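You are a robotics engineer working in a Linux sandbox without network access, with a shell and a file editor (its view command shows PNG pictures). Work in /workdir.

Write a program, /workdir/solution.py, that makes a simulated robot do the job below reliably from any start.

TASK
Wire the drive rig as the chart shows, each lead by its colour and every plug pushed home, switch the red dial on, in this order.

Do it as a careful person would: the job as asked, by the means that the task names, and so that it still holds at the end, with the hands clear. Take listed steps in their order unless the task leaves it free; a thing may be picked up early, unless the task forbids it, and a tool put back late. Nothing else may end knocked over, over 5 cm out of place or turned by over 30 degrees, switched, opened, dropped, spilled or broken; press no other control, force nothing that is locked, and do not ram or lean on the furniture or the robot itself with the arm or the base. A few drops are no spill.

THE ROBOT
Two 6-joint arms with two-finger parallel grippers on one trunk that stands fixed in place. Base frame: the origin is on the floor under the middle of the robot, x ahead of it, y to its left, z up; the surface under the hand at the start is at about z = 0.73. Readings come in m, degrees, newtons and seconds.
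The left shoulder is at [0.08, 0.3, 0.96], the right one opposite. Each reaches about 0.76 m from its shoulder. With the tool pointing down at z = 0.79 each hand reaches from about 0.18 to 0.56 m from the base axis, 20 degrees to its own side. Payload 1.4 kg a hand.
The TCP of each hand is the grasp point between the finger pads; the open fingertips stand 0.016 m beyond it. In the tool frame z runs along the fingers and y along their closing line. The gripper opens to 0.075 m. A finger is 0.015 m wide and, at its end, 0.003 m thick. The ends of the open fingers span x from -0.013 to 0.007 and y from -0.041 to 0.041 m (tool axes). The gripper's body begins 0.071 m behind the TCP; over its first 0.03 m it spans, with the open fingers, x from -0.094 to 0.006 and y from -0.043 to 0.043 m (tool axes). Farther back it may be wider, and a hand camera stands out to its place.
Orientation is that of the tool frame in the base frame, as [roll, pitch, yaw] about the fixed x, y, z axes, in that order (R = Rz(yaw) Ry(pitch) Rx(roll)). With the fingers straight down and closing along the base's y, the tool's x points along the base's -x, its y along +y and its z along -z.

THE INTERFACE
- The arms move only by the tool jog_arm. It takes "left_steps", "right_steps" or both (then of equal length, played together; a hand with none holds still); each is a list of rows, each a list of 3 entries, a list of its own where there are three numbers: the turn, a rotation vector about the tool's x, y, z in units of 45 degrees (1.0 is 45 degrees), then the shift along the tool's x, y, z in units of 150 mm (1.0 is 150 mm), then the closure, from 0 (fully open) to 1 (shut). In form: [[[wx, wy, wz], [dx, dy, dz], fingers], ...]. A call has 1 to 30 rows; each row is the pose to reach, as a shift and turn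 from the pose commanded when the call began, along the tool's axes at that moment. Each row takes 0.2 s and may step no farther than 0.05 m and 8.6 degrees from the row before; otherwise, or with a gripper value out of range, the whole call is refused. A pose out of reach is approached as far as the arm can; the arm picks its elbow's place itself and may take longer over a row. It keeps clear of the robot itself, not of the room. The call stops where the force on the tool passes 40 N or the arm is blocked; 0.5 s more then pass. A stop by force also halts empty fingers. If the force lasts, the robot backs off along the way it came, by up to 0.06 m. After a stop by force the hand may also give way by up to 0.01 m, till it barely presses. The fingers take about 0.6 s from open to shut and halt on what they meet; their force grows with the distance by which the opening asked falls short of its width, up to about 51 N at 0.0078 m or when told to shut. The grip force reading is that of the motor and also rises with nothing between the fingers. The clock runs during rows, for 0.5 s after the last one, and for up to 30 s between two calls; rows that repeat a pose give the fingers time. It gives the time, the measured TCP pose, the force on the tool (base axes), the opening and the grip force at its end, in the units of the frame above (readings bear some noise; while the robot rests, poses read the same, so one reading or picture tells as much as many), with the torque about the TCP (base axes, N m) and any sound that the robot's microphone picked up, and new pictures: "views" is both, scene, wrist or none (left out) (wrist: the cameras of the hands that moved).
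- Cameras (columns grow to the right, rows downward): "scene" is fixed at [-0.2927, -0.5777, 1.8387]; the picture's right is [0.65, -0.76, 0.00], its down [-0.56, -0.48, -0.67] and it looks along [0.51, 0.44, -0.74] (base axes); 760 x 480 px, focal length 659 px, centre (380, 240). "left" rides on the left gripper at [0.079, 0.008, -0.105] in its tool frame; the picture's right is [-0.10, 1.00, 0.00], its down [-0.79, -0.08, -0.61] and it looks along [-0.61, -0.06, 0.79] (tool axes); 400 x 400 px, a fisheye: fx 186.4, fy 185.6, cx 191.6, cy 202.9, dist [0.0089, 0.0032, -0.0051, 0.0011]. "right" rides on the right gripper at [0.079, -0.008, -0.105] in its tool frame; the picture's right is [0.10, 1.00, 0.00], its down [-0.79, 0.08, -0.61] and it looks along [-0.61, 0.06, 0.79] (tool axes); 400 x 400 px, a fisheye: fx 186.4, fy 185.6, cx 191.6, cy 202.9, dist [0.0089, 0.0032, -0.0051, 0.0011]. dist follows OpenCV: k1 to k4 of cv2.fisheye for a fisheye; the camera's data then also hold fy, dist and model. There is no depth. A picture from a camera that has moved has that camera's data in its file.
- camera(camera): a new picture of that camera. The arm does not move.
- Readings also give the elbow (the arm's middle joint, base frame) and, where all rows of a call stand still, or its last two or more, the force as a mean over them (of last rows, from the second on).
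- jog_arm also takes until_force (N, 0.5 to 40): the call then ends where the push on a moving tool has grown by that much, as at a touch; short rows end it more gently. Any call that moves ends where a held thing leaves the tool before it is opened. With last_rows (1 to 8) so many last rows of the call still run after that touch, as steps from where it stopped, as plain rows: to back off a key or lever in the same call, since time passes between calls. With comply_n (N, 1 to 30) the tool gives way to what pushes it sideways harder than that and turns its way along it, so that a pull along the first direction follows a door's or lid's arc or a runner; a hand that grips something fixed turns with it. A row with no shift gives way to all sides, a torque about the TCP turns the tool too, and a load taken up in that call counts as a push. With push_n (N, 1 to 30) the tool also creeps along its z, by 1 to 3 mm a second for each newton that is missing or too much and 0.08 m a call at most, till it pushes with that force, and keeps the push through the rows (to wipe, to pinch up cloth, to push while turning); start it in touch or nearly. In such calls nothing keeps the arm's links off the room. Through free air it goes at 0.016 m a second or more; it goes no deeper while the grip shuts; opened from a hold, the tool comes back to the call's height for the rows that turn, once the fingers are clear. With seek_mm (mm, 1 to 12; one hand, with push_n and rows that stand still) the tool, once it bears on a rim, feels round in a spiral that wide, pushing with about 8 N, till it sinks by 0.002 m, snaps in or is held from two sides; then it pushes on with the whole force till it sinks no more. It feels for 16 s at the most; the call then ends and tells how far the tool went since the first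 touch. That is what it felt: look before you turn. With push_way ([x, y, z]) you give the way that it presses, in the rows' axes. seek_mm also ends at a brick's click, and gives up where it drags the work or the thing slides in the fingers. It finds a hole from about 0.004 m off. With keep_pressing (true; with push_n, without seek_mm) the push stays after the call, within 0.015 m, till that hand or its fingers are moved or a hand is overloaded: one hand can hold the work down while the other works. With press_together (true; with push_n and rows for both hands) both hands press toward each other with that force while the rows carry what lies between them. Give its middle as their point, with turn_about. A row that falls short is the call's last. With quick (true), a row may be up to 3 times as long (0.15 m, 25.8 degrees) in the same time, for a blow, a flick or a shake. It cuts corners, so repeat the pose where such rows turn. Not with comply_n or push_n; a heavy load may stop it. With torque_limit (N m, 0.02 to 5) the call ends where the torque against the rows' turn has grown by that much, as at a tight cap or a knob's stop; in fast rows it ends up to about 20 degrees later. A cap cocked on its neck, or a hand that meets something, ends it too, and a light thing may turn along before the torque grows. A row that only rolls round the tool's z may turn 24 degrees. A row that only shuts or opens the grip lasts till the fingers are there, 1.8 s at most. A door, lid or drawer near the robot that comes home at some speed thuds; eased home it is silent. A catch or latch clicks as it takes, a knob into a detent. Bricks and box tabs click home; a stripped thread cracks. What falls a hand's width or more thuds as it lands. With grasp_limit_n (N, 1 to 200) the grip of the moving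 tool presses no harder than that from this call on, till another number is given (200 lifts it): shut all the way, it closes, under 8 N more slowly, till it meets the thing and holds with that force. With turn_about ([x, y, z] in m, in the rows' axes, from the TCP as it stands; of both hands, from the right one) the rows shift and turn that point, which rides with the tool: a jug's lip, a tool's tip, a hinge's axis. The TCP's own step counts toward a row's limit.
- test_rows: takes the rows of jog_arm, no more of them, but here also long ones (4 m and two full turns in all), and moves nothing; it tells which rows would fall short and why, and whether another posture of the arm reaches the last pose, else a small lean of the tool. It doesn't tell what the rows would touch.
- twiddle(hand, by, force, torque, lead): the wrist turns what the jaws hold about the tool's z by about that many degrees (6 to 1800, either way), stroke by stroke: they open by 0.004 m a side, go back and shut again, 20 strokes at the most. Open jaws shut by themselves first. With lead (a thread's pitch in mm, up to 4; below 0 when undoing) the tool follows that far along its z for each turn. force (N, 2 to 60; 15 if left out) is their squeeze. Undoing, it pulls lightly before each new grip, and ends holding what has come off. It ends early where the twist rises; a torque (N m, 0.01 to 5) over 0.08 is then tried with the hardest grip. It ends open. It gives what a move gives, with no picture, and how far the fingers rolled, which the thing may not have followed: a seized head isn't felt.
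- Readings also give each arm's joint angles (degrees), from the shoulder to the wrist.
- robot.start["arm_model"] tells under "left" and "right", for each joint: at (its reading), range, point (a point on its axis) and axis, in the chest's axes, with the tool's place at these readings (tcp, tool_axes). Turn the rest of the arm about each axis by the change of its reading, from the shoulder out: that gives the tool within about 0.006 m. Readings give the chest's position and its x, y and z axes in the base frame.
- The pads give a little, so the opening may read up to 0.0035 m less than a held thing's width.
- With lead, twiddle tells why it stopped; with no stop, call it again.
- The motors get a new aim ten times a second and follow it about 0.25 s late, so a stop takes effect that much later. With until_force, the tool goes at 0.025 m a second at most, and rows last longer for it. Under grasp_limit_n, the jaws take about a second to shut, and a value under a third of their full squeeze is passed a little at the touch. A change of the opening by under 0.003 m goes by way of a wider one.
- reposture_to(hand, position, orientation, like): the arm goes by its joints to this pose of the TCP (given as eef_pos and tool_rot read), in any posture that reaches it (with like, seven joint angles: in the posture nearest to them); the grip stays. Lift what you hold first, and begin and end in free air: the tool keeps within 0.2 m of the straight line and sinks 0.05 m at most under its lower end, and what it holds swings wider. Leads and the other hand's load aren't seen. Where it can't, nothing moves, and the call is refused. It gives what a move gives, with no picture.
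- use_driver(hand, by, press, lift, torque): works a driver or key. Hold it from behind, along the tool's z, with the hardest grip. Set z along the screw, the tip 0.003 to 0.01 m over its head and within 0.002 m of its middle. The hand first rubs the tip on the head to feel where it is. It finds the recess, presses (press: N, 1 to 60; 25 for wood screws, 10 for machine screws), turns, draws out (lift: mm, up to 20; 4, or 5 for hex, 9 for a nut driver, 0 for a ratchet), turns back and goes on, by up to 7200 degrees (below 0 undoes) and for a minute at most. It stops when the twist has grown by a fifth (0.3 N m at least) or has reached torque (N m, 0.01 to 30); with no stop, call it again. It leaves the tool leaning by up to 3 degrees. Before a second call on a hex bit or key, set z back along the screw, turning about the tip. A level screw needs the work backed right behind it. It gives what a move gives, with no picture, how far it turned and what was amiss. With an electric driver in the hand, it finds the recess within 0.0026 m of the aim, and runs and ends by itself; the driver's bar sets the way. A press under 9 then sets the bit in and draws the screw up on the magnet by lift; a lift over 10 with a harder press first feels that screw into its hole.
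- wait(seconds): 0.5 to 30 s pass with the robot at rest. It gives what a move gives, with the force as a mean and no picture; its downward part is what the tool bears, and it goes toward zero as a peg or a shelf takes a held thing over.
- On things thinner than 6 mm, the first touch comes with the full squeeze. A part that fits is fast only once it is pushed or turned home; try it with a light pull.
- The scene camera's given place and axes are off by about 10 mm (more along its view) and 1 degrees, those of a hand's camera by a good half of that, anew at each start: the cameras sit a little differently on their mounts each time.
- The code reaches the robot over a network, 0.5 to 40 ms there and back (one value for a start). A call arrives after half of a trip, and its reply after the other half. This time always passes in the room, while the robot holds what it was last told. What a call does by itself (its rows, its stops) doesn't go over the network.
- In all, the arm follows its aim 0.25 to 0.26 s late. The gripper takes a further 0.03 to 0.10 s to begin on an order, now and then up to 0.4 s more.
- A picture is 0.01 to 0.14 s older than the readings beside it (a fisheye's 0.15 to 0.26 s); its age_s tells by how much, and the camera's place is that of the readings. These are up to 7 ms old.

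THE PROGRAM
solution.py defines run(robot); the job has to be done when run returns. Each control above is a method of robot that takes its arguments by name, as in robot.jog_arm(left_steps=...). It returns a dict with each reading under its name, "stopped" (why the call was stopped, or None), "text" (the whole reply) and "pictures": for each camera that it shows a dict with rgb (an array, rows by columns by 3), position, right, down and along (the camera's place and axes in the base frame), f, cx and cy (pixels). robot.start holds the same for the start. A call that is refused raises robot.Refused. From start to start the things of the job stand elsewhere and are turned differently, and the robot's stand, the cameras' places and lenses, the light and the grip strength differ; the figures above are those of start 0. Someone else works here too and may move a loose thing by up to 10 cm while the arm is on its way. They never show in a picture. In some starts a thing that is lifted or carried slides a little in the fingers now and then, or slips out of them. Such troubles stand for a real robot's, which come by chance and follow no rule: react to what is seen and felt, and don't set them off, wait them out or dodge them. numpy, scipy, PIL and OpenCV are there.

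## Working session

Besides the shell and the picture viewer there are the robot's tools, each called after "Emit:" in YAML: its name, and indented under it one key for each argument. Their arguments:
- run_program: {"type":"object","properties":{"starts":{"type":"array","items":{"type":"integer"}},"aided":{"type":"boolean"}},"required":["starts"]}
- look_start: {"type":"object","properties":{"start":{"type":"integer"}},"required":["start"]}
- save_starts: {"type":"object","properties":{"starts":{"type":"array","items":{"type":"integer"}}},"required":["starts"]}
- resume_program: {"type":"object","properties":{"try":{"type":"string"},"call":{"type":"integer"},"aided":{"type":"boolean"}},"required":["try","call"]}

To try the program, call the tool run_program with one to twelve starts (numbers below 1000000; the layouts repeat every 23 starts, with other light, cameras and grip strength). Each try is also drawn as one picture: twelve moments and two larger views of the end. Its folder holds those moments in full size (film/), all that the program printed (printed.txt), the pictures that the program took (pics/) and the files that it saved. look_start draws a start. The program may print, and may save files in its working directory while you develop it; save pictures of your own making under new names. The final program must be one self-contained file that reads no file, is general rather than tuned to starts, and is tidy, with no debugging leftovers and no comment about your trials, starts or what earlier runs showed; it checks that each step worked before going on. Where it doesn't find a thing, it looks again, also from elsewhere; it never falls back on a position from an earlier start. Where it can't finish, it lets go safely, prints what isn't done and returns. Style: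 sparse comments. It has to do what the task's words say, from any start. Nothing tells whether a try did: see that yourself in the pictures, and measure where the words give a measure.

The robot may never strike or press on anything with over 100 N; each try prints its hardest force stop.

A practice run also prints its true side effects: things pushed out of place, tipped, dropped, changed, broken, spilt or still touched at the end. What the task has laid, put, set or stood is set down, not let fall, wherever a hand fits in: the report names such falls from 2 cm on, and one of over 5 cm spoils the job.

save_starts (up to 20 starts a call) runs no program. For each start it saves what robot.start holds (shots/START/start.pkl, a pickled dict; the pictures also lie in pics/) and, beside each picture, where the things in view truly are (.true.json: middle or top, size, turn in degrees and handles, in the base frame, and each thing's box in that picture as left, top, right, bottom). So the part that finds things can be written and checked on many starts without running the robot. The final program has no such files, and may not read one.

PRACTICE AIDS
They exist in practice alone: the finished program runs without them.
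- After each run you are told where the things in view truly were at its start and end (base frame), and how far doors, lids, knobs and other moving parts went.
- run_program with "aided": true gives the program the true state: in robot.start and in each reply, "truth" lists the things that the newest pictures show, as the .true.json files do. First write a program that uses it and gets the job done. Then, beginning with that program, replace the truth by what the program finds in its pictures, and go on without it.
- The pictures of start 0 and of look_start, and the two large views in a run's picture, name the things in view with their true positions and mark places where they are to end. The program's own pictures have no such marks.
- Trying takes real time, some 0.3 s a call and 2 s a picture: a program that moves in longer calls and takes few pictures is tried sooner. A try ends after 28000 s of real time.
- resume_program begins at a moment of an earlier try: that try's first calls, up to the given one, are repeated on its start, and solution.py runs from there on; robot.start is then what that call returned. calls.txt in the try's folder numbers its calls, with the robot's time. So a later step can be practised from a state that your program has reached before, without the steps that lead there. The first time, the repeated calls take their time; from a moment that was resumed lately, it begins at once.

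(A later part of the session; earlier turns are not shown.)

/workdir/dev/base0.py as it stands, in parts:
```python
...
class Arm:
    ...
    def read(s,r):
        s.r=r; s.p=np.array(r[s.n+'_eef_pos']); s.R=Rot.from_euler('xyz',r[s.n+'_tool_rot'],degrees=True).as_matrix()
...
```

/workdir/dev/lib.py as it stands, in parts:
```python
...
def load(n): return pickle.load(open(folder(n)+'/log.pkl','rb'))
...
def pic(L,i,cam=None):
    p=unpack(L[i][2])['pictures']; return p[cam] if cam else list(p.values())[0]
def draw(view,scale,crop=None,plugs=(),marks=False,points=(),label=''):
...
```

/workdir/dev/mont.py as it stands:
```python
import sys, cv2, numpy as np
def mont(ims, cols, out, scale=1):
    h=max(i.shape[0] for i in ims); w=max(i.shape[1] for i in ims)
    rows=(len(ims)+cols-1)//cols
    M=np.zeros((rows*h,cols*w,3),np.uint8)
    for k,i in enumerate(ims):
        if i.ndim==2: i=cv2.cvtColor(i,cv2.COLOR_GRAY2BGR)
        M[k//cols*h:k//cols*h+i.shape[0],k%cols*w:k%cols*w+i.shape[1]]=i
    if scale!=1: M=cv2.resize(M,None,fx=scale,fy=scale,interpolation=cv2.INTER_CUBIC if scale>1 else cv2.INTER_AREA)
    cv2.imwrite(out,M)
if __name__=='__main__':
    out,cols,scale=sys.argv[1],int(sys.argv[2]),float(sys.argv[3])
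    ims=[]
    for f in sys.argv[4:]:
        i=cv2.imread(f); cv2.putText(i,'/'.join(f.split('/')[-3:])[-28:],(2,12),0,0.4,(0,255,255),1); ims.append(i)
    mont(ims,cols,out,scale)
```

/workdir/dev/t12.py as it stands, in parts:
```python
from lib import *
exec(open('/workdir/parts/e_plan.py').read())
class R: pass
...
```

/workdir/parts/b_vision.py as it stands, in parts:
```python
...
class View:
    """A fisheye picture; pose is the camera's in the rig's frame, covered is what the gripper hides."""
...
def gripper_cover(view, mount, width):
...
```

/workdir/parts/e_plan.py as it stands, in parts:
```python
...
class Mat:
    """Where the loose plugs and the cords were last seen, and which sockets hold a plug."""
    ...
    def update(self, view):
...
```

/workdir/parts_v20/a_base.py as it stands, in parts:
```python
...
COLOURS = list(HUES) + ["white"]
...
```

Emit:
run_program:
  starts: [100,101,102,103,104,105,106,107,108,109,110,111]

```text
start 100: the program ran to its end; ended at 643 s after 462 calls; force stops 0; side effects: none; picture: runs/021_start100/film.png
truly, at the start (base frame, m): green lead middle [0.307, 0.007, 0.741]; green plug middle [0.415, 0.04, 0.745], turned 90.0 degrees; green plug middle [0.416, -0.024, 0.745], turned 90.0 degrees; red lead middle [0.305, 0.275, 0.741]; red plug middle [0.413, 0.308, 0.745], turned 90.0 degrees; red plug middle [0.414, 0.244, 0.745], turned 90.0 degrees; white lead middle [0.31, -0.261, 0.741]; white plug middle [0.418, -0.228, 0.745], turned 90.0 degrees; white plug middle [0.418, -0.292, 0.745], turned 90.0 degrees; blue lead middle [0.311, -0.395, 0.741]; blue plug middle [0.419, -0.362, 0.745], turned 90.0 degrees; blue plug middle [0.419, -0.426, 0.745], turned 90.0 degrees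; yellow lead middle [0.306, 0.141, 0.741]; yellow plug middle [0.414, 0.174, 0.745], turned 90.0 degrees; yellow plug middle [0.415, 0.11, 0.745], turned 90.0 degrees; orange lead middle [0.308, -0.127, 0.741]
truly, at the end (base frame, m): green lead middle [0.365, 0.116, 0.754]; green plug middle [0.46, 0.236, 0.771], turned 91.0 degrees; green plug middle [0.462, 0.031, 0.771], turned 91.0 degrees; red lead middle [0.364, 0.074, 0.756]; red plug middle [0.461, 0.171, 0.771], turned 91.0 degrees; red plug middle [0.462, -0.04, 0.771], turned 89.0 degrees; white lead middle [0.356, 0.058, 0.752]; white plug middle [0.461, 0.106, 0.771], turned 91.0 degrees; white plug middle [0.462, -0.005, 0.771], turned 90.0 degrees; blue lead middle [0.358, -0.18, 0.753]; blue plug middle [0.463, -0.113, 0.771], turned 91.0 degrees; blue plug middle [0.464, -0.223, 0.771], turned 90.0 degrees; yellow lead middle [0.365, -0.187, 0.752]; yellow plug middle [0.463, -0.077, 0.771], turned 92.0 degrees; yellow plug middle [0.464, -0.288, 0.771], turned 89.0 degrees; orange lead middle [0.364, -0.248, 0.755]
All leads are plugged in and the dial is on.
calls 463 real 1371 cpu 71

start 101: the program ran to its end; ended at 809 s after 589 calls; force stops 0; side effects: none; picture: runs/021_start101/film.png
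truly, at the start (base frame, m): green lead middle [0.318, -0.044, 0.741]; green plug middle [0.426, -0.011, 0.745], turned 90.0 degrees; green plug middle [0.427, -0.075, 0.745], turned 90.0 degrees; red lead middle [0.316, 0.224, 0.741]; red plug middle [0.424, 0.257, 0.745], turned 90.0 degrees; red plug middle [0.425, 0.193, 0.745], turned 90.0 degrees; white lead middle [0.32, -0.312, 0.741]; white plug middle [0.428, -0.279, 0.745], turned 90.0 degrees; white plug middle [0.429, -0.343, 0.745], turned 90.0 degrees; blue lead middle [0.321, -0.446, 0.741]; blue plug middle [0.429, -0.413, 0.745], turned 90.0 degrees; blue plug middle [0.43, -0.477, 0.745], turned 90.0 degrees; yellow lead middle [0.317, 0.09, 0.741]; yellow plug middle [0.425, 0.123, 0.745], turned 90.0 degrees; yellow plug middle [0.426, 0.059, 0.745], turned 90.0 degrees; orange lead middle [0.319, -0.178, 0.741]
truly, at the end (base frame, m): green lead middle [0.42, -0.095, 0.756]; green plug middle [0.434, 0.01, 0.745], turned -92.0 degrees; green plug middle [0.473, -0.02, 0.771], turned 92.0 degrees; red lead middle [0.375, 0.013, 0.754]; red plug middle [0.472, 0.12, 0.771], turned 91.0 degrees; red plug middle [0.474, -0.092, 0.772], turned 90.0 degrees; white lead middle [0.421, -0.071, 0.763]; white plug middle [0.473, 0.054, 0.772], turned 94.0 degrees; white plug middle [0.474, -0.056, 0.772], turned 92.0 degrees; blue lead middle [0.411, -0.286, 0.763]; blue plug middle [0.474, -0.165, 0.772], turned 93.0 degrees; blue plug middle [0.475, -0.276, 0.772], turned 93.0 degrees; yellow lead middle [0.408, -0.26, 0.759]; yellow plug middle [0.473, -0.128, 0.772], turned 57.0 degrees; yellow plug middle [0.475, -0.34, 0.771], turned 92.0 degrees; orange lead middle [0.379, -0.283, 0.75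]
Giving up: the orange plug is not where it was
Not done: no plug is home in X MOTOR, LAMP
Not done: the dial is not on.
calls 590 real 1913 cpu 85

start 102: the program ran to its end; ended at 664 s after 479 calls; force stops 0; side effects: none; picture: runs/021_start102/film.png
truly, at the start (base frame, m): green lead middle [0.351, 0.014, 0.741]; green plug middle [0.459, 0.047, 0.745], turned 91.0 degrees; green plug middle [0.46, -0.017, 0.745], turned 91.0 degrees; red lead middle [0.348, 0.282, 0.741]; red plug middle [0.456, 0.315, 0.745], turned 91.0 degrees; red plug middle [0.457, 0.251, 0.745], turned 91.0 degrees; white lead middle [0.354, -0.254, 0.741]; white plug middle [0.462, -0.221, 0.745], turned 91.0 degrees; white plug middle [0.462, -0.285, 0.745], turned 91.0 degrees; blue lead middle [0.355, -0.388, 0.741]; blue plug middle [0.463, -0.355, 0.745], turned 91.0 degrees; blue plug middle [0.464, -0.419, 0.745], turned 91.0 degrees; yellow lead middle [0.349, 0.148, 0.741]; yellow plug middle [0.457, 0.181, 0.745], turned 91.0 degrees; yellow plug middle [0.458, 0.117, 0.745], turned 91.0 degrees; orange lead middle [0.352, -0.12, 0.741]
truly, at the end (base frame, m): green lead middle [0.408, 0.123, 0.754]; green plug middle [0.503, 0.243, 0.771], turned 91.0 degrees; green plug middle [0.505, 0.038, 0.771], turned 91.0 degrees; red lead middle [0.406, 0.081, 0.756]; red plug middle [0.504, 0.178, 0.771], turned 91.0 degrees; red plug middle [0.505, -0.033, 0.771], turned 89.0 degrees; white lead middle [0.399, 0.064, 0.752]; white plug middle [0.504, 0.113, 0.771], turned 91.0 degrees; white plug middle [0.506, 0.002, 0.771], turned 90.0 degrees; blue lead middle [0.402, -0.174, 0.753]; blue plug middle [0.507, -0.106, 0.772],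 turned 91.0 degrees; blue plug middle [0.508, -0.217, 0.771], turned 90.0 degrees; yellow lead middle [0.409, -0.181, 0.752]; yellow plug middle [0.506, -0.07, 0.771], turned 93.0 degrees; yellow plug middle [0.509, -0.281, 0.771], turned 90.0 degrees; orange lead middle [0.409, -0.24, 0.755]
All leads are plugged in and the dial is on.
calls 480 real 1458 cpu 75

start 103: the program ran to its end; ended at 665 s after 474 calls; force stops 0; side effects: none; picture: runs/021_start103/film.png
truly, at the start (base frame, m): green lead middle [0.306, -0.041, 0.741]; green plug middle [0.414, -0.007, 0.745], turned 91.0 degrees; green plug middle [0.415, -0.071, 0.745], turned 91.0 degrees; red lead middle [0.3, 0.227, 0.741]; red plug middle [0.407, 0.261, 0.745], turned 91.0 degrees; red plug middle [0.409, 0.197, 0.745], turned 91.0 degrees; white lead middle [0.313, -0.309, 0.741]; white plug middle [0.42, -0.275, 0.745], turned 91.0 degrees; white plug middle [0.422, -0.339, 0.745], turned 91.0 degrees; blue lead middle [0.316, -0.443, 0.741]; blue plug middle [0.424, -0.409, 0.745], turned 91.0 degrees; blue plug middle [0.425, -0.473, 0.745], turned 91.0 degrees; yellow lead middle [0.303, 0.093, 0.741]; yellow plug middle [0.411, 0.127, 0.745], turned 91.0 degrees; yellow plug middle [0.412, 0.063, 0.745], turned 91.0 degrees; orange lead middle [0.31, -0.175, 0.741]
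truly, at the end (base frame, m): green lead middle [0.363, 0.069, 0.755]; green plug middle [0.456, 0.19, 0.771], turned 92.0 degrees; green plug middle [0.46, -0.015, 0.771], turned 92.0 degrees; red lead middle [0.361, 0.027, 0.756]; red plug middle [0.457, 0.125, 0.771], turned 92.0 degrees; red plug middle [0.462, -0.086, 0.771], turned 90.0 degrees; white lead middle [0.354, 0.01, 0.752]; white plug middle [0.459, 0.06, 0.771], turned 92.0 degrees; white plug middle [0.461, -0.05, 0.771], turned 91.0 degrees; blue lead middle [0.36, -0.229, 0.753]; blue plug middle [0.464, -0.159, 0.771], turned 92.0 degrees; blue plug middle [0.466, -0.269, 0.771], turned 91.0 degrees; yellow lead middle [0.367, -0.236, 0.753]; yellow plug middle [0.463, -0.123, 0.771], turned 92.0 degrees; yellow plug middle [0.468, -0.334, 0.771], turned 90.0 degrees; orange lead middle [0.37, -0.287, 0.754]
All leads are plugged in and the dial is on.
calls 475 real 1412 cpu 74

start 104: the program ran to its end; ended at 762 s after 544 calls; force stops 0; side effects: none; picture: runs/021_start104/film.png
truly, at the start (base frame, m): green lead middle [0.32, 0.006, 0.741]; green plug middle [0.428, 0.039, 0.745], turned 91.0 degrees; green plug middle [0.429, -0.025, 0.745], turned 91.0 degrees; red lead middle [0.316, 0.274, 0.741]; red plug middle [0.424, 0.307, 0.745], turned 91.0 degrees; red plug middle [0.425, 0.243, 0.745], turned 91.0 degrees; white lead middle [0.324, -0.262, 0.741]; white plug middle [0.432, -0.229, 0.745], turned 91.0 degrees; white plug middle [0.433, -0.293, 0.745], turned 91.0 degrees; blue lead middle [0.326, -0.397, 0.741]; blue plug middle [0.434, -0.363, 0.745], turned 91.0 degrees; blue plug middle [0.435, -0.427, 0.745], turned 91.0 degrees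; yellow lead middle [0.318, 0.139, 0.741]; yellow plug middle [0.426, 0.173, 0.745], turned 91.0 degrees; yellow plug middle [0.427, 0.109, 0.745], turned 91.0 degrees; orange lead middle [0.322, -0.129, 0.741]
truly, at the end (base frame, m): green lead middle [0.423, 0.077, 0.767]; green plug middle [0.472, 0.235, 0.772], turned -91.0 degrees; green plug middle [0.475, 0.03, 0.771], turned 92.0 degrees; red lead middle [0.376, 0.073, 0.757]; red plug middle [0.473, 0.17, 0.771], turned 92.0 degrees; red plug middle [0.476, -0.041, 0.772], turned 89.0 degrees; white lead middle [0.401, 0.018, 0.768]; white plug middle [0.473, 0.106, 0.771], turned 91.0 degrees; white plug middle [0.475, -0.005, 0.771], turned 91.0 degrees; blue lead middle [0.373, -0.18, 0.754]; blue plug middle [0.477, -0.113, 0.771], turned 91.0 degrees; blue plug middle [0.479, -0.225, 0.772], turned 93.0 degrees; yellow lead middle [0.42, -0.132, 0.765]; yellow plug middle [0.476, -0.076, 0.772], turned 87.0 degrees; yellow plug middle [0.479, -0.287, 0.772], turned 85.0 degrees; orange lead middle [0.41, -0.216, 0.759]
All leads are plugged in and the dial is on.
calls 545 real 1753 cpu 83

start 105: the program ran to its end; ended at 651 s after 466 calls; force stops 0; side effects: none; picture: runs/021_start105/film.png
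truly, at the start (base frame, m): green lead middle [0.303, 0.114, 0.741]; green plug middle [0.411, 0.147, 0.745], turned 90.0 degrees; green plug middle [0.411, 0.083, 0.745], turned 90.0 degrees; red lead middle [0.301, 0.382, 0.741]; red plug middle [0.409, 0.415, 0.745], turned 90.0 degrees; red plug middle [0.409, 0.351, 0.745], turned 90.0 degrees; white lead middle [0.304, -0.154, 0.741]; white plug middle [0.413, -0.121, 0.745], turned 90.0 degrees; white plug middle [0.413, -0.185, 0.745], turned 90.0 degrees; blue lead middle [0.305, -0.288, 0.741]; blue plug middle [0.413, -0.255, 0.745], turned 90.0 degrees; blue plug middle [0.414, -0.319, 0.745], turned 90.0 degrees; yellow lead middle [0.302, 0.248, 0.741]; yellow plug middle [0.41, 0.281, 0.745], turned 90.0 degrees; yellow plug middle [0.41, 0.217, 0.745], turned 90.0 degrees; orange lead middle [0.303, -0.02, 0.741]
truly, at the end (base frame, m): green lead middle [0.361, 0.223, 0.755]; green plug middle [0.456, 0.343, 0.771], turned 91.0 degrees; green plug middle [0.457, 0.138, 0.771], turned 91.0 degrees; red lead middle [0.359, 0.182, 0.756]; red plug middle [0.456, 0.278, 0.771], turned 91.0 degrees; red plug middle [0.458, 0.067, 0.771], turned 89.0 degrees; white lead middle [0.351, 0.164, 0.752]; white plug middle [0.457, 0.213, 0.771], turned 91.0 degrees; white plug middle [0.457, 0.102, 0.771], turned 90.0 degrees; blue lead middle [0.353, -0.075, 0.753]; blue plug middle [0.458, -0.006, 0.771], turned 91.0 degrees; blue plug middle [0.459, -0.117, 0.771], turned 90.0 degrees; yellow lead middle [0.36, -0.082, 0.753]; yellow plug middle [0.458, 0.03, 0.771], turned 92.0 degrees; yellow plug middle [0.459, -0.181, 0.771], turned 89.0 degrees; orange lead middle [0.361, -0.132, 0.754]
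All leads are plugged in and the dial is on.
calls 467 real 1447 cpu 73

start 106: the program ran to its end; ended at 932 s after 692 calls; force stops 1, the hardest at 40 N; side effects: none; picture: runs/021_start106/film.png
truly, at the start (base frame, m): green lead middle [0.371, -0.044, 0.741]; green plug middle [0.479, -0.011, 0.745], turned 90.0 degrees; green plug middle [0.479, -0.075, 0.745], turned 90.0 degrees; red lead middle [0.369, 0.224, 0.741]; red plug middle [0.477, 0.257, 0.745], turned 90.0 degrees; red plug middle [0.478, 0.193, 0.745], turned 90.0 degrees; white lead middle [0.372, -0.312, 0.741]; white plug middle [0.48, -0.279, 0.745], turned 90.0 degrees; white plug middle [0.481, -0.343, 0.745], turned 90.0 degrees; blue lead middle [0.373, -0.446, 0.741]; blue plug middle [0.481, -0.413, 0.745], turned 90.0 degrees; blue plug middle [0.481, -0.477, 0.745], turned 90.0 degrees; yellow lead middle [0.37, 0.09, 0.741]; yellow plug middle [0.478, 0.123, 0.745], turned 90.0 degrees; yellow plug middle [0.478, 0.059, 0.745], turned 90.0 degrees; orange lead middle [0.371, -0.178, 0.741]
truly, at the end (base frame, m): green lead middle [0.478, 0.03, 0.77]; green plug middle [0.524, 0.184, 0.772], turned -87.0 degrees; green plug middle [0.525, -0.021, 0.771], turned 91.0 degrees; red lead middle [0.43, 0.027, 0.764]; red plug middle [0.524, 0.121, 0.771], turned 87.0 degrees; red plug middle [0.526, -0.092, 0.772], turned 89.0 degrees; white lead middle [0.475, 0.031, 0.766]; white plug middle [0.434, 0.119, 0.745], turned -148.0 degrees; white plug middle [0.525, -0.056, 0.771], turned 90.0 degrees; blue lead middle [0.447, -0.275, 0.755]; blue plug middle [0.526, -0.165, 0.771], turned 92.0 degrees; blue plug middle [0.526, -0.276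, 0.772], turned 92.0 degrees; yellow lead middle [0.47, -0.19, 0.764]; yellow plug middle [0.525, -0.127, 0.772], turned 86.0 degrees; yellow plug middle [0.526, -0.339, 0.771], turned 86.0 degrees; orange lead middle [0.449, -0.27, 0.756]
Giving up: the white plug is not where it was
Not done: no plug is home in Z MOTOR
Not done: the dial is not on.
calls 693 real 2030 cpu 104

start 107: the program ran to its end; ended at 640 s after 461 calls; force stops 0; side effects: none; picture: runs/021_start107/film.png
truly, at the start (base frame, m): green lead middle [0.316, 0.017, 0.741]; green plug middle [0.425, 0.049, 0.745], turned 90.0 degrees; green plug middle [0.425, -0.015, 0.745], turned 90.0 degrees; red lead middle [0.316, 0.285, 0.741]; red plug middle [0.425, 0.317, 0.745], turned 90.0 degrees; red plug middle [0.425, 0.253, 0.745], turned 90.0 degrees; white lead middle [0.316, -0.251, 0.741]; white plug middle [0.425, -0.219, 0.745], turned 90.0 degrees; white plug middle [0.425, -0.283, 0.745], turned 90.0 degrees; blue lead middle [0.316, -0.385, 0.741]; blue plug middle [0.425, -0.353, 0.745], turned 90.0 degrees; blue plug middle [0.425, -0.417, 0.745], turned 90.0 degrees; yellow lead middle [0.316, 0.151, 0.741]; yellow plug middle [0.425, 0.183, 0.745], turned 90.0 degrees; yellow plug middle [0.425, 0.119, 0.745], turned 90.0 degrees; orange lead middle [0.316, -0.117, 0.741]
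truly, at the end (base frame, m): green lead middle [0.375, 0.126, 0.754]; green plug middle [0.471, 0.245, 0.771], turned 90.0 degrees; green plug middle [0.471, 0.04, 0.771], turned 90.0 degrees; red lead middle [0.372, 0.082, 0.755]; red plug middle [0.471, 0.179, 0.771], turned 93.0 degrees; red plug middle [0.471, -0.032, 0.771], turned 89.0 degrees; white lead middle [0.365, 0.067, 0.752]; white plug middle [0.471, 0.115, 0.771], turned 91.0 degrees; white plug middle [0.471, 0.004, 0.771], turned 90.0 degrees; blue lead middle [0.365, -0.172, 0.753]; blue plug middle [0.471, -0.104, 0.771], turned 90.0 degrees; blue plug middle [0.47, -0.215, 0.771], turned 89.0 degrees; yellow lead middle [0.372, -0.179, 0.753]; yellow plug middle [0.471, -0.068, 0.771], turned 91.0 degrees; yellow plug middle [0.471, -0.28, 0.771], turned 89.0 degrees; orange lead middle [0.373, -0.23, 0.755]
All leads are plugged in and the dial is on.
calls 462 real 1444 cpu 72

start 108: the program ran to its end; ended at 644 s after 458 calls; force stops 0; side effects: none; picture: runs/021_start108/film.png
truly, at the start (base frame, m): green lead middle [0.366, 0.017, 0.741]; green plug middle [0.475, 0.049, 0.745], turned 90.0 degrees; green plug middle [0.475, -0.015, 0.745], turned 90.0 degrees; red lead middle [0.366, 0.285, 0.741]; red plug middle [0.475, 0.317, 0.745], turned 90.0 degrees; red plug middle [0.475, 0.253, 0.745], turned 90.0 degrees; white lead middle [0.366, -0.251, 0.741]; white plug middle [0.475, -0.219, 0.745], turned 90.0 degrees; white plug middle [0.475, -0.283, 0.745], turned 90.0 degrees; blue lead middle [0.366, -0.385, 0.741]; blue plug middle [0.475, -0.353, 0.745], turned 90.0 degrees; blue plug middle [0.475, -0.417, 0.745], turned 90.0 degrees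; yellow lead middle [0.366, 0.151, 0.741]; yellow plug middle [0.475, 0.183, 0.745], turned 90.0 degrees; yellow plug middle [0.475, 0.119, 0.745], turned 90.0 degrees; orange lead middle [0.366, -0.117, 0.741]
truly, at the end (base frame, m): green lead middle [0.425, 0.125, 0.755]; green plug middle [0.521, 0.245, 0.771], turned 90.0 degrees; green plug middle [0.521, 0.04, 0.771], turned 90.0 degrees; red lead middle [0.423, 0.084, 0.756]; red plug middle [0.521, 0.18, 0.771], turned 90.0 degrees; red plug middle [0.521, -0.032, 0.771], turned 89.0 degrees; white lead middle [0.415, 0.067, 0.752]; white plug middle [0.521, 0.115, 0.771], turned 90.0 degrees; white plug middle [0.521, 0.004, 0.771], turned 90.0 degrees; blue lead middle [0.416, -0.173, 0.753]; blue plug middle [0.521, -0.104, 0.771], turned 90.0 degrees; blue plug middle [0.521, -0.215, 0.771], turned 90.0 degrees; yellow lead middle [0.422, -0.18, 0.753]; yellow plug middle [0.521, -0.068, 0.771], turned 91.0 degrees; yellow plug middle [0.521, -0.28, 0.771], turned 89.0 degrees; orange lead middle [0.423, -0.23, 0.754]
All leads are plugged in and the dial is on.
calls 459 real 1400 cpu 76

start 109: the program ran to its end; ended at 720 s after 549 calls; force stops 0; side effects: none; picture: runs/021_start109/film.png
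truly, at the start (base frame, m): green lead middle [0.356, -0.04, 0.741]; green plug middle [0.464, -0.007, 0.745], turned 91.0 degrees; green plug middle [0.465, -0.071, 0.745], turned 91.0 degrees; red lead middle [0.353, 0.228, 0.741]; red plug middle [0.461, 0.261, 0.745], turned 91.0 degrees; red plug middle [0.462, 0.197, 0.745], turned 91.0 degrees; white lead middle [0.36, -0.308, 0.741]; white plug middle [0.468, -0.275, 0.745], turned 91.0 degrees; white plug middle [0.468, -0.339, 0.745], turned 91.0 degrees; blue lead middle [0.361, -0.443, 0.741]; blue plug middle [0.469, -0.409, 0.745], turned 91.0 degrees; blue plug middle [0.47, -0.473, 0.745], turned 91.0 degrees; yellow lead middle [0.355, 0.094, 0.741]; yellow plug middle [0.463, 0.127, 0.745], turned 91.0 degrees; yellow plug middle [0.463, 0.063, 0.745], turned 91.0 degrees; orange lead middle [0.358, -0.174, 0.741]
truly, at the end (base frame, m): green lead middle [0.471, -0.096, 0.753]; green plug middle [0.472, 0.001, 0.748], turned -164.0 degrees; green plug middle [0.51, -0.016, 0.771], turned 92.0 degrees; red lead middle [0.412, 0.015, 0.753]; red plug middle [0.509, 0.123, 0.771], turned 92.0 degrees; red plug middle [0.511, -0.088, 0.771], turned 90.0 degrees; white lead middle [0.463, -0.069, 0.763]; white plug middle [0.509, 0.058, 0.772], turned 94.0 degrees; white plug middle [0.511, -0.053, 0.771], turned 92.0 degrees; blue lead middle [0.448, -0.28, 0.762]; blue plug middle [0.512, -0.161, 0.771], turned 94.0 degrees; blue plug middle [0.513, -0.272, 0.772], turned 93.0 degrees; yellow lead middle [0.45, -0.257, 0.761]; yellow plug middle [0.51, -0.124, 0.772], turned 90.0 degrees; yellow plug middle [0.514, -0.336, 0.771], turned 91.0 degrees; orange lead middle [0.418, -0.28,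 0.751]
Giving up: the orange plug is not where it was
Not done: no plug is home in X MOTOR, LAMP
Not done: the dial is not on.
calls 550 real 1765 cpu 82

start 110: the program ran to its end; ended at 772 s after 580 calls; force stops 0; side effects: none; picture: runs/021_start110/film.png
truly, at the start (base frame, m): green lead middle [0.362, 0.011, 0.741]; green plug middle [0.471, 0.042, 0.745], turned 89.0 degrees; green plug middle [0.47, -0.022, 0.745], turned 89.0 degrees; red lead middle [0.365, 0.279, 0.741]; red plug middle [0.474, 0.31, 0.745], turned 89.0 degrees; red plug middle [0.473, 0.246, 0.745], turned 89.0 degrees; white lead middle [0.359, -0.257, 0.741]; white plug middle [0.468, -0.226, 0.745], turned 89.0 degrees; white plug middle [0.467, -0.29, 0.745], turned 89.0 degrees; blue lead middle [0.357, -0.391, 0.741]; blue plug middle [0.466, -0.36, 0.745], turned 89.0 degrees; blue plug middle [0.465, -0.424, 0.745], turned 89.0 degrees; yellow lead middle [0.363, 0.145, 0.741]; yellow plug middle [0.472, 0.176, 0.745], turned 89.0 degrees; yellow plug middle [0.471, 0.112, 0.745], turned 89.0 degrees; orange lead middle [0.36, -0.123, 0.741]
truly, at the end (base frame, m): green lead middle [0.447, 0.039, 0.774]; green plug middle [0.464, 0.169, 0.749], turned -54.0 degrees; green plug middle [0.516, 0.032, 0.771], turned 91.0 degrees; red lead middle [0.419, 0.068, 0.772]; red plug middle [0.518, 0.172, 0.771], turned 89.0 degrees; red plug middle [0.516, -0.04, 0.772], turned 89.0 degrees; white lead middle [0.455, 0.067, 0.787]; white plug middle [0.514, 0.107, 0.771], turned 89.0 degrees; white plug middle [0.516, -0.004, 0.771], turned 90.0 degrees; blue lead middle [0.428, -0.214, 0.756]; blue plug middle [0.515, -0.113, 0.772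], turned 92.0 degrees; blue plug middle [0.513, -0.223, 0.772], turned 91.0 degrees; yellow lead middle [0.458, -0.137, 0.766]; yellow plug middle [0.515, -0.075, 0.772], turned 86.0 degrees; yellow plug middle [0.513, -0.286, 0.771], turned 85.0 degrees; orange lead middle [0.436, -0.218, 0.756]
Giving up: the green plug is not where it was
Not done: no plug is home in X MOTOR
Not done: the dial is not on.
calls 581 real 1736 cpu 101

start 111: the program ran to its end; ended at 780 s after 584 calls; force stops 0; side effects: none; picture: runs/021_start111/film.png
truly, at the start (base frame, m): green lead middle [0.32, 0.01, 0.741]; green plug middle [0.428, 0.043, 0.745], turned 91.0 degrees; green plug middle [0.428, -0.021, 0.745], turned 91.0 degrees; red lead middle [0.316, 0.278, 0.741]; red plug middle [0.424, 0.311, 0.745], turned 91.0 degrees; red plug middle [0.425, 0.247, 0.745], turned 91.0 degrees; white lead middle [0.323, -0.258, 0.741]; white plug middle [0.431, -0.225, 0.745], turned 91.0 degrees; white plug middle [0.432, -0.289, 0.745], turned 91.0 degrees; blue lead middle [0.325, -0.392, 0.741]; blue plug middle [0.433, -0.359, 0.745], turned 91.0 degrees; blue plug middle [0.434, -0.423, 0.745], turned 91.0 degrees; yellow lead middle [0.318, 0.144, 0.741]; yellow plug middle [0.426, 0.177, 0.745], turned 91.0 degrees; yellow plug middle [0.427, 0.113, 0.745], turned 91.0 degrees; orange lead middle [0.321, -0.124, 0.741]
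truly, at the end (base frame, m): green lead middle [0.428, 0.081, 0.768]; green plug middle [0.471, 0.238, 0.771], turned -157.0 degrees; green plug middle [0.473, 0.035, 0.771], turned 92.0 degrees; red lead middle [0.375, 0.075, 0.761]; red plug middle [0.472, 0.174, 0.771], turned 92.0 degrees; red plug middle [0.475, -0.037, 0.772], turned 89.0 degrees; white lead middle [0.418, 0.057, 0.776]; white plug middle [0.47, 0.112, 0.772], turned 86.0 degrees; white plug middle [0.475, -0.001, 0.771], turned 90.0 degrees; blue lead middle [0.402, -0.223, 0.756]; blue plug middle [0.476, -0.11, 0.772], turned 93.0 degrees; blue plug middle [0.477, -0.221, 0.772], turned 92.0 degrees; yellow lead middle [0.419, -0.138, 0.763]; yellow plug middle [0.475, -0.071, 0.772], turned 84.0 degrees; yellow plug middle [0.478, -0.284, 0.771], turned 87.0 degrees; orange lead middle [0.398, -0.216, 0.755]
All leads are plugged in and the dial is on.
calls 585 real 1858 cpu 86
```

```bash
cd /workdir/dev; for s in 100 101 104 110; do python story.py 21:$s | cut -c1-1500; done; for s in 106 109 111; do python story.py 21:$s 0 200| cut -c1-420; done
```

```text
21_start100 sx4 28:o(-58,-98,-0)>-60,-126 43:o(-58,-34,1)>P6 SNAP ? 63:g(-58,99,-1)>-60,131 79:g(-59,35,1)>P1 SNAP ? 100:w(-59,-169,-1)>-60,25 ? 117:w(-56,-228,-41)>-60,-20 ? 135:y(-59,169,-3)>-60,201 ? 153:w(-62,24,22)>Z SNAP ? 177:w(-55,-18,-33)>P2 SNAP ? 200:y(-59,200,6)>-60,-60 ? 219:y(-65,220,50)>P4 SNAP 247:y(-62,-61,-16)>D SNAP 268:b(-59,-303,-0)>P5 SNAP ? 289:b(-74,-331,-62)>S SNAP ? 310:r(-60,303,1)>-60,200 n 330:r(-59,365,16)>-60,260 345:r(-58,202,-18)>P3 SNAP ? 368:r(-57,253,50)>Y SNAP ? 397:o(-60,-127,0)>L SNAP ? 420:g(-59,130,-2)>X SNAP
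21_start101 sx4 28:o(-58,-98,0)>-60,-126 42:o(-58,-35,1)>P6 SNAP ? 64:g(-57,99,0)>-60,199 ? 83:g(-58,37,-16)>P1 SNAP ? 111:w(-59,-169,1)>-60,45 ? 128:w(-61,-222,-53)>-60,-20 ? 146:y(-58,169,-2)>-60,125 n 163:w(-60,41,26)>Z SNAP ? 191:w(-54,-17,-33)>P2 SNAP 213:y(-61,125,-8)>-60,-40 ? 231:y(-51,232,36)>-60,115 ? 250:y(-50,116,-17)>-60,5 265:y(-53,-38,-45)>D SNAP ? 289:y(-13,-14,-58)>-69,-50! <gone> 291:y(-16,-16,-42)>-69,-52! w14 306:y(-59,-50,-57)>P4 p-2.7 p-1.9 out3:-36.2 p-6.7 p-2.5 out3:-35.0 <the yellow plug does not go into PORT 4> 351:y(-78,-67,-34)>P4 n <the yellow plug sits too deep between the fingers> 369:y(-63,-52,-19)>P4 p-2.6 p-1.9 SNAP ? 393:b(-60,-303,1)>P5 SNAP ? 415:b(-74,-329,-63)>S SNAP ? 443:r(-60,303,-1)>-60,200 n ? 462:r(-59,365,16)>-60,260 477:r(-60,199,-17)>P3 SNAP ? 503:r(-55,250,51)>Y SNAP ? 526:o(-60,-127,1)>L <the orange plug cannot be aimed> 555:o(-40,-326,-57)>L <gone> 557:o(-45,-331,-25)>L <the orange plug cannot be aimed> 578:o(-40,-314,-101)>-55,-329! <gone> 580:o(-44,-322,-157)>-80,-319! <gone> 582:o(-41,-314,-72)>L <gone> 584:o(-44,-323,-156)>-80,-323! <gone> 586:o(-41,-314,-73)>L <gone>
21_start104 sx4 30:o(-58,-98,0)>-60,-126 45:o(-58,-34,0)>P6 SNAP ? 66:g(-57,99,-1)>-60,199 ? 83:g(-58,37,-13)>P1 SNAP ? 106:w(-58,-169,-1)>-60,45 ? 123:w(-61,-221,-54)>-60,-20 ? 141:y(-59,169,-0)>-60,125 157:w(-59,43,27)>Z SNAP ? 183:w(-54,-16,-33)>P2 SNAP 205:y(-60,125,-8)>-60,-40 ? 223:y(-51,232,37)>-60,115 ? 242:y(-51,118,-16)>-60,25 258:y(-53,-36,-46)>D SNAP ? 283:y(-14,-16,-56)>-69,-52! w26 294:y(-16,-18,-41)>-69,-54! w14 308:y(-59,-48,-52)>P4 p0.3 SNAP ? 332:b(-59,-302,2)>P5 SNAP ? 352:b(-74,-330,-63)>S SNAP ? 373:r(-60,304,4)>-100,130 n ? 393:r(-62,361,36)>Y SNAP 413:r(-92,127,-33)>P3 SNAP ? 442:o(-59,-125,3)>L SNAP ? 469:g(-50,121,-103)>-80,139!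 <gone> 471:g(-51,120,75)>X n <the green plug sits too deep between the fingers> 490:g(-62,269,28)>X SNAP
21_start110 sx4 28:o(-58,-98,-0)>-60,-126 44:o(-58,-34,1)>P6 SNAP ? 69:g(-58,99,-2)>-60,199 ? 87:g(-58,36,-15)>P1 SNAP ? 109:w(-58,-168,1)>-60,45 ? 126:w(-63,-220,-55)>-60,-20 ? 144:y(-58,169,-1)>-60,125 160:w(-60,43,25)>Z SNAP ? 181:w(-54,-16,-32)>P2 SNAP 201:y(-60,124,-12)>-60,-40 ? 219:y(-52,231,35)>-60,115 ? 237:y(-52,-38,-45)>-60,-175 ? 255:y(-30,114,12)>-69,111! w15 270:y(-45,112,-4)>P4 SNAP 292:y(-68,-155,-50)>D n SNAP ? 328:r(-60,302,-2)>-60,200 ? 345:r(-59,365,18)>-60,260 360:r(-58,201,-16)>P3 SNAP ? 380:r(-56,252,50)>Y SNAP ? 403:b(-59,-303,1)>P5 SNAP ? 425:b(-73,-331,-62)>S SNAP 443:o(-59,-124,3)>L SNAP ? 476:g(-66,128,64)>X n <the green lead is caught> sx3 ?x2 sx2 511:g(-63,222,29)>-88,258! <gone> ? sx2 ? 521:g(-64,228,40)>-64,204! <gone> ? sx2 ?x2 sx2 537:g(-64,223,38)>-89,259! <gone> ? 541:g(-64,225,53)>-89,258! <gone> sx2 ?x2 553:g(-63,228,17)>-88,255! <gone> sx2 ?x7 577:g(-64,225,48)>-89,258! <gone>
21_start106 sx4 28:o(-58,-98,-1)>-60,-126 43:o(-58,-35,0)>P6 SNAP ? 75:g(-59,99,-1)>-60,199 ? 94:g(-58,36,-8)>P1 SNAP ? 116:w(-59,-169,-0)>-60,45 ? 133:w(-59,-219,-56)>-60,-20 ? 151:y(-59,169,-0)>-60,125 167:w(-59,44,27)>Z SNAP ? 190:w(-55,-17,-34)>P2
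21_start109 sx2 22:o(-57,-99,-1)>-60,-127 37:o(-58,-34,1)>P6 SNAP ? 57:g(-56,99,-0)>-60,199 ? 76:g(-58,37,-16)>P1 SNAP ? 100:w(-58,-169,-1)>-60,45 ? 117:w(-63,-219,-55)>-60,-20 ? 135:y(-58,169,-2)>-60,125 150:w(-61,43,28)>Z SNAP ? 175:w(-54,-16,-32)>P2 SNAP 195:y(-59,125,-8)>-60,-40
21_start111 sx4 28:o(-58,-98,-0)>-60,-126 43:o(-58,-34,0)>P6 SNAP ? 64:g(-58,99,-3)>-60,199 ? 82:g(-58,36,-11)>P1 SNAP ? 106:w(-59,-169,-1)>-60,45 ? 122:w(-60,-219,-55)>-60,-20 ? 140:y(-58,169,-2)>-60,125 n 157:w(-60,43,27)>Z SNAP ? 180:w(-56,-16,-34)>P2 SNAP 200:y(-60,125,-9)>-60,-40
```

```bash
cd /workdir/dev; cat lib.py | head -40; cat t13.py
```

```text
import sys,pickle,glob
sys.path.insert(0,'/workdir/dev')
exec(''.join(open(f'/workdir/parts/{p}.py').read() for p in('a_base','b_vision','c_plugs','c2_chart','d_arm')))
run=None
exec(open('/workdir/dev/hook.py').read())
from mont import mont
def folder(n): 
    n=str(n); return glob.glob('/workdir/runs/%s'%(n if '_' in n else '%03d_start%s'%(int(n.split(':')[0]),n.split(':')[1]) if ':' in n else '%03d_*'%int(n)))[0]
def load(n): return pickle.load(open(folder(n)+'/log.pkl','rb'))
def unpack(r):
    r=dict(r); r['pictures']={k:dict(v,rgb=cv2.imdecode(v['rgb'],1)) for k,v in r['pictures'].items()}; return r
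def pic(L,i,cam=None):
    p=unpack(L[i][2])['pictures']; return p[cam] if cam else list(p.values())[0]
def draw(view,scale,crop=None,plugs=(),marks=False,points=(),label=''):
    im=cv2.resize(view.rgb[:,:,::-1].copy(),None,fx=scale,fy=scale,interpolation=cv2.INTER_CUBIC)
    def dots(P,c,r=1):
        for u in view.project(P):
            if np.abs(u).max()<2000: cv2.circle(im,tuple(((u+.5)*scale*16-8).round().astype(int).tolist()),int(r*16),c,-1,cv2.LINE_AA,4)
    if view.pose is not None:
        for p in plugs:
            pts=list(plug_outline((inverse(p)@view.pose)[:3,3]))[0]; dots(apply(p,pts),(255,0,255),.8); dots(apply(p,[[.0232,0,0]]),(255,255,0),1.3)
        if marks: dots(MARKS.points,(0,255,0),.6)
        if len(points): dots(np.array(points),(0,255,255))
    im=im[::-1,::-1]
    if crop: im=im[int(crop[1]*scale):int(crop[3]*scale),int(crop[0]*scale):int(crop[2]*scale)]
    im=np.ascontiguousarray(im); cv2.putText(im,label,(2,16),0,0.55,(0,255,255),1); return im
from lib import *
ims=[]
for a in sys.argv[1:]:
    s,idx=a.split('=')
    L,N=load(s)
    for i in map(int,idx.split(',')):
        while not L[i][2]['pictures']: i-=1
        v=View(pic(L,i)); n=[n for n in N if n['call']==i and 'pose' in n][-1]; v.pose=n['pose']
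        ims.append(draw(v,1.6,(60,130,340,370),n.get('plugs',[]),label=s+':%d'%i))
mont(ims,4,'/workdir/v/a.png')
```

```bash
cd /workdir/dev; cat > t20.py <<'E'
from lib import *
exec(open('/workdir/parts/e_plan.py').read())
def replay(s,upto):
    L,N=load(s); mat=Mat(); v=None
    for i in range(upto+1):
        ns=[n for n in N if n['call']==i and 'pose' in n]
        if len(ns)==2 and len(ns[1]['plugs'])!=1 and 'mount' in ns[0]:
            v=View(pic(L,i)); v.pose=ns[0]['pose']; v.covered=gripper_cover(v,ns[0]['mount'],ns[0]['width']); mat.plugged=ns[0]['plugged']; mat.update(v)
    return mat,v
C=dict(red=(0,0,255),orange=(0,128,255),yellow=(0,255,255),green=(0,255,0),blue=(255,60,0),white=(255,255,255))
def cordmap(mat):
    im=np.zeros((len(mat.cells),3),np.uint8)
    for c in COLOURS: im[mat.cords[c]]=C[c]
    im=im.reshape(67,-1,3)[::-1,::-1]
    return cv2.resize(im,None,fx=3,fy=3,interpolation=cv2.INTER_NEAREST)
if __name__=='__main__':
    rows=[]
    for a in sys.argv[1:]:
        s,i=a.split('='); mat,v=replay(s,int(i)); m=cordmap(mat)
        d=draw(v,0.8375,(20,130,380,370),label=a)
        rows.append(np.hstack([m,cv2.resize(d,(300,m.shape[0]))]))
    cv2.imwrite('/workdir/v/a.png',np.vstack(rows))
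E
python t20.py 21:100=63 21:101=64 21:109=57 21:110=69
```

```text
(no output)
```

View /workdir/v/a.png

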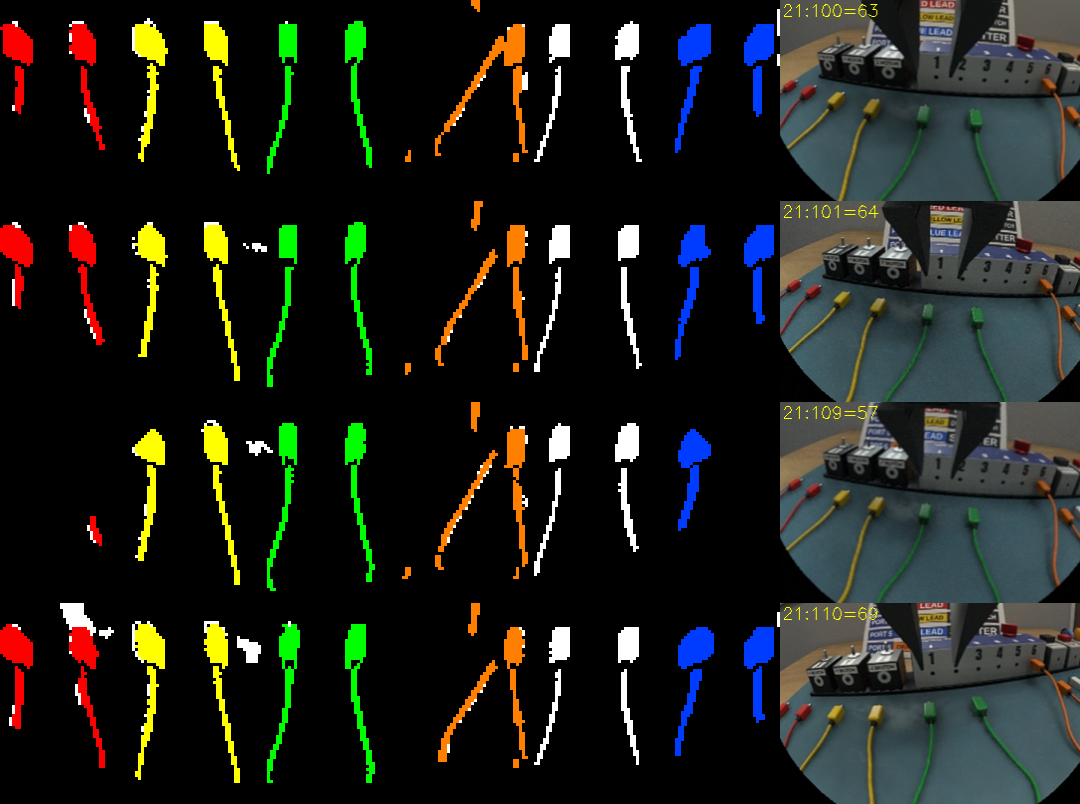

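```bash
cd /workdir; awk '$1>=526 && $1<=546' runs/021_start101/trace.txt | grep -v locate | cut -c1-130; cd dev; python story.py 21:109 440 600 | cut -c1-500;  python story.py 21:106 440 700 | cut -c1-900; python t13.py 21:101=533,537,580,582 21:110=511,513 21:106=688,690
```

```text
526 walk cost 1.00
526 plan orange [-59.5 -127.3 7.5 -2.8 -0.1 0.6] -> LAMP  True
528 hover [-59.5 -127.0 7.5 3.6 -0.1 3.4] 
530 near [-59.1 -127.4 7.8 3.5 -0.3 3.3] 0.93 
530 
531   settle [0.2 -0.6 -2.1 -0.1 0.4 0.1]
532   settle [0.7 -0.7 -0.1 0.1 -0.1 0.2]
534 gripped 0.0142 [-58.8 -126.9 8.4 -0.1 -0.2 3.2] held [-3.3 0.0 15.3 -180.0 -30.9 180.0] 
536 hold 0.0142 [-47.3 -270.0 31.8 5.2 0.7 1.6] rise 0.4 0.96  
538 hold 0.0142 [-36.8 -275.1 29.8 4.2 1.4 1.1] rise 0.2 0.99  
538   miss [9.6 -20.3 4.0 -4.2 -1.5 -1.0]
540 hold 0.0142 [-28.0 -283.6 29.8 2.1 0.4 1.5] rise 0.2 0.98  
540   miss [0.8 -12.0 3.5 -2.1 -0.4 -1.5]
542 hold 0.0142 [-27.9 -287.1 30.9 1.2 0.2 0.7] rise 0.2 0.98  
542   miss [0.7 -8.2 2.4 -1.2 -0.3 -0.7]
544 hold 0.0142 [-25.2 -289.9 31.8 0.8 -0.2 0.5] rise 0.2 0.97  
544   miss [-2.0 -5.3 1.3 -0.8 0.2 -0.5]
546 hold 0.0142 [-26.7 -291.4 32.9 0.6 -0.2 0.4] rise 0.0 0.98  
546   miss [-0.5 -3.8 0.2 -0.6 0.2 -0.4]
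21_start109 <the orange plug cannot be aimed> 468:o(-40,-325,-57)>L <gone> 470:o(-44,-330,-23)>L <the orange plug cannot be aimed> 488:o(-41,-335,-51)>L <gone> 490:o(-46,-340,-26)>L <the orange plug cannot be aimed> 508:o(-36,-312,-107)>-55,-318! <gone> 510:o(-44,-311,-43)>L <gone> 512:o(-44,-316,154)>-55,-334! w14 523:o(-51,-335,-46)>L <the orange plug cannot be aimed> 544:o(-44,-316,-54)>L <gone> 546:o(-47,-321,155)>-78,-327! <gone>
21_start106 441:b(-74,-330,-64)>S SNAP 461:o(-59,-126,2)>L SNAP ? 494:g(-68,126,85)>-93,120! w21 504:g(-71,128,83)>-100,135 n 521:g(-82,144,41)>X n <the green plug cannot be aimed> 545:g(-60,273,30)>X [552 STOP 40 N] <badgrip> 557:g(-62,268,35)>-94,271! w14 570:g(-98,268,44)>X SNAP NOTHOME ? 615:w(-105,223,-167)>-90,259! w15 sx2 633:w(-104,232,-163)>-90,259! <gone> ? sx3 643:w(-104,232,-168)>-90,259! <gone> ? sx4 655:w(-104,233,-167)>-90,260! <gone> ? sx3 665:w(-102,230,-152)>-90,260! <gone> ? sx2 673:w(-104,232,-162)>-90,259! <gone> ? sx5 689:w(-103,230,-152)>-90,260! <gone>
```

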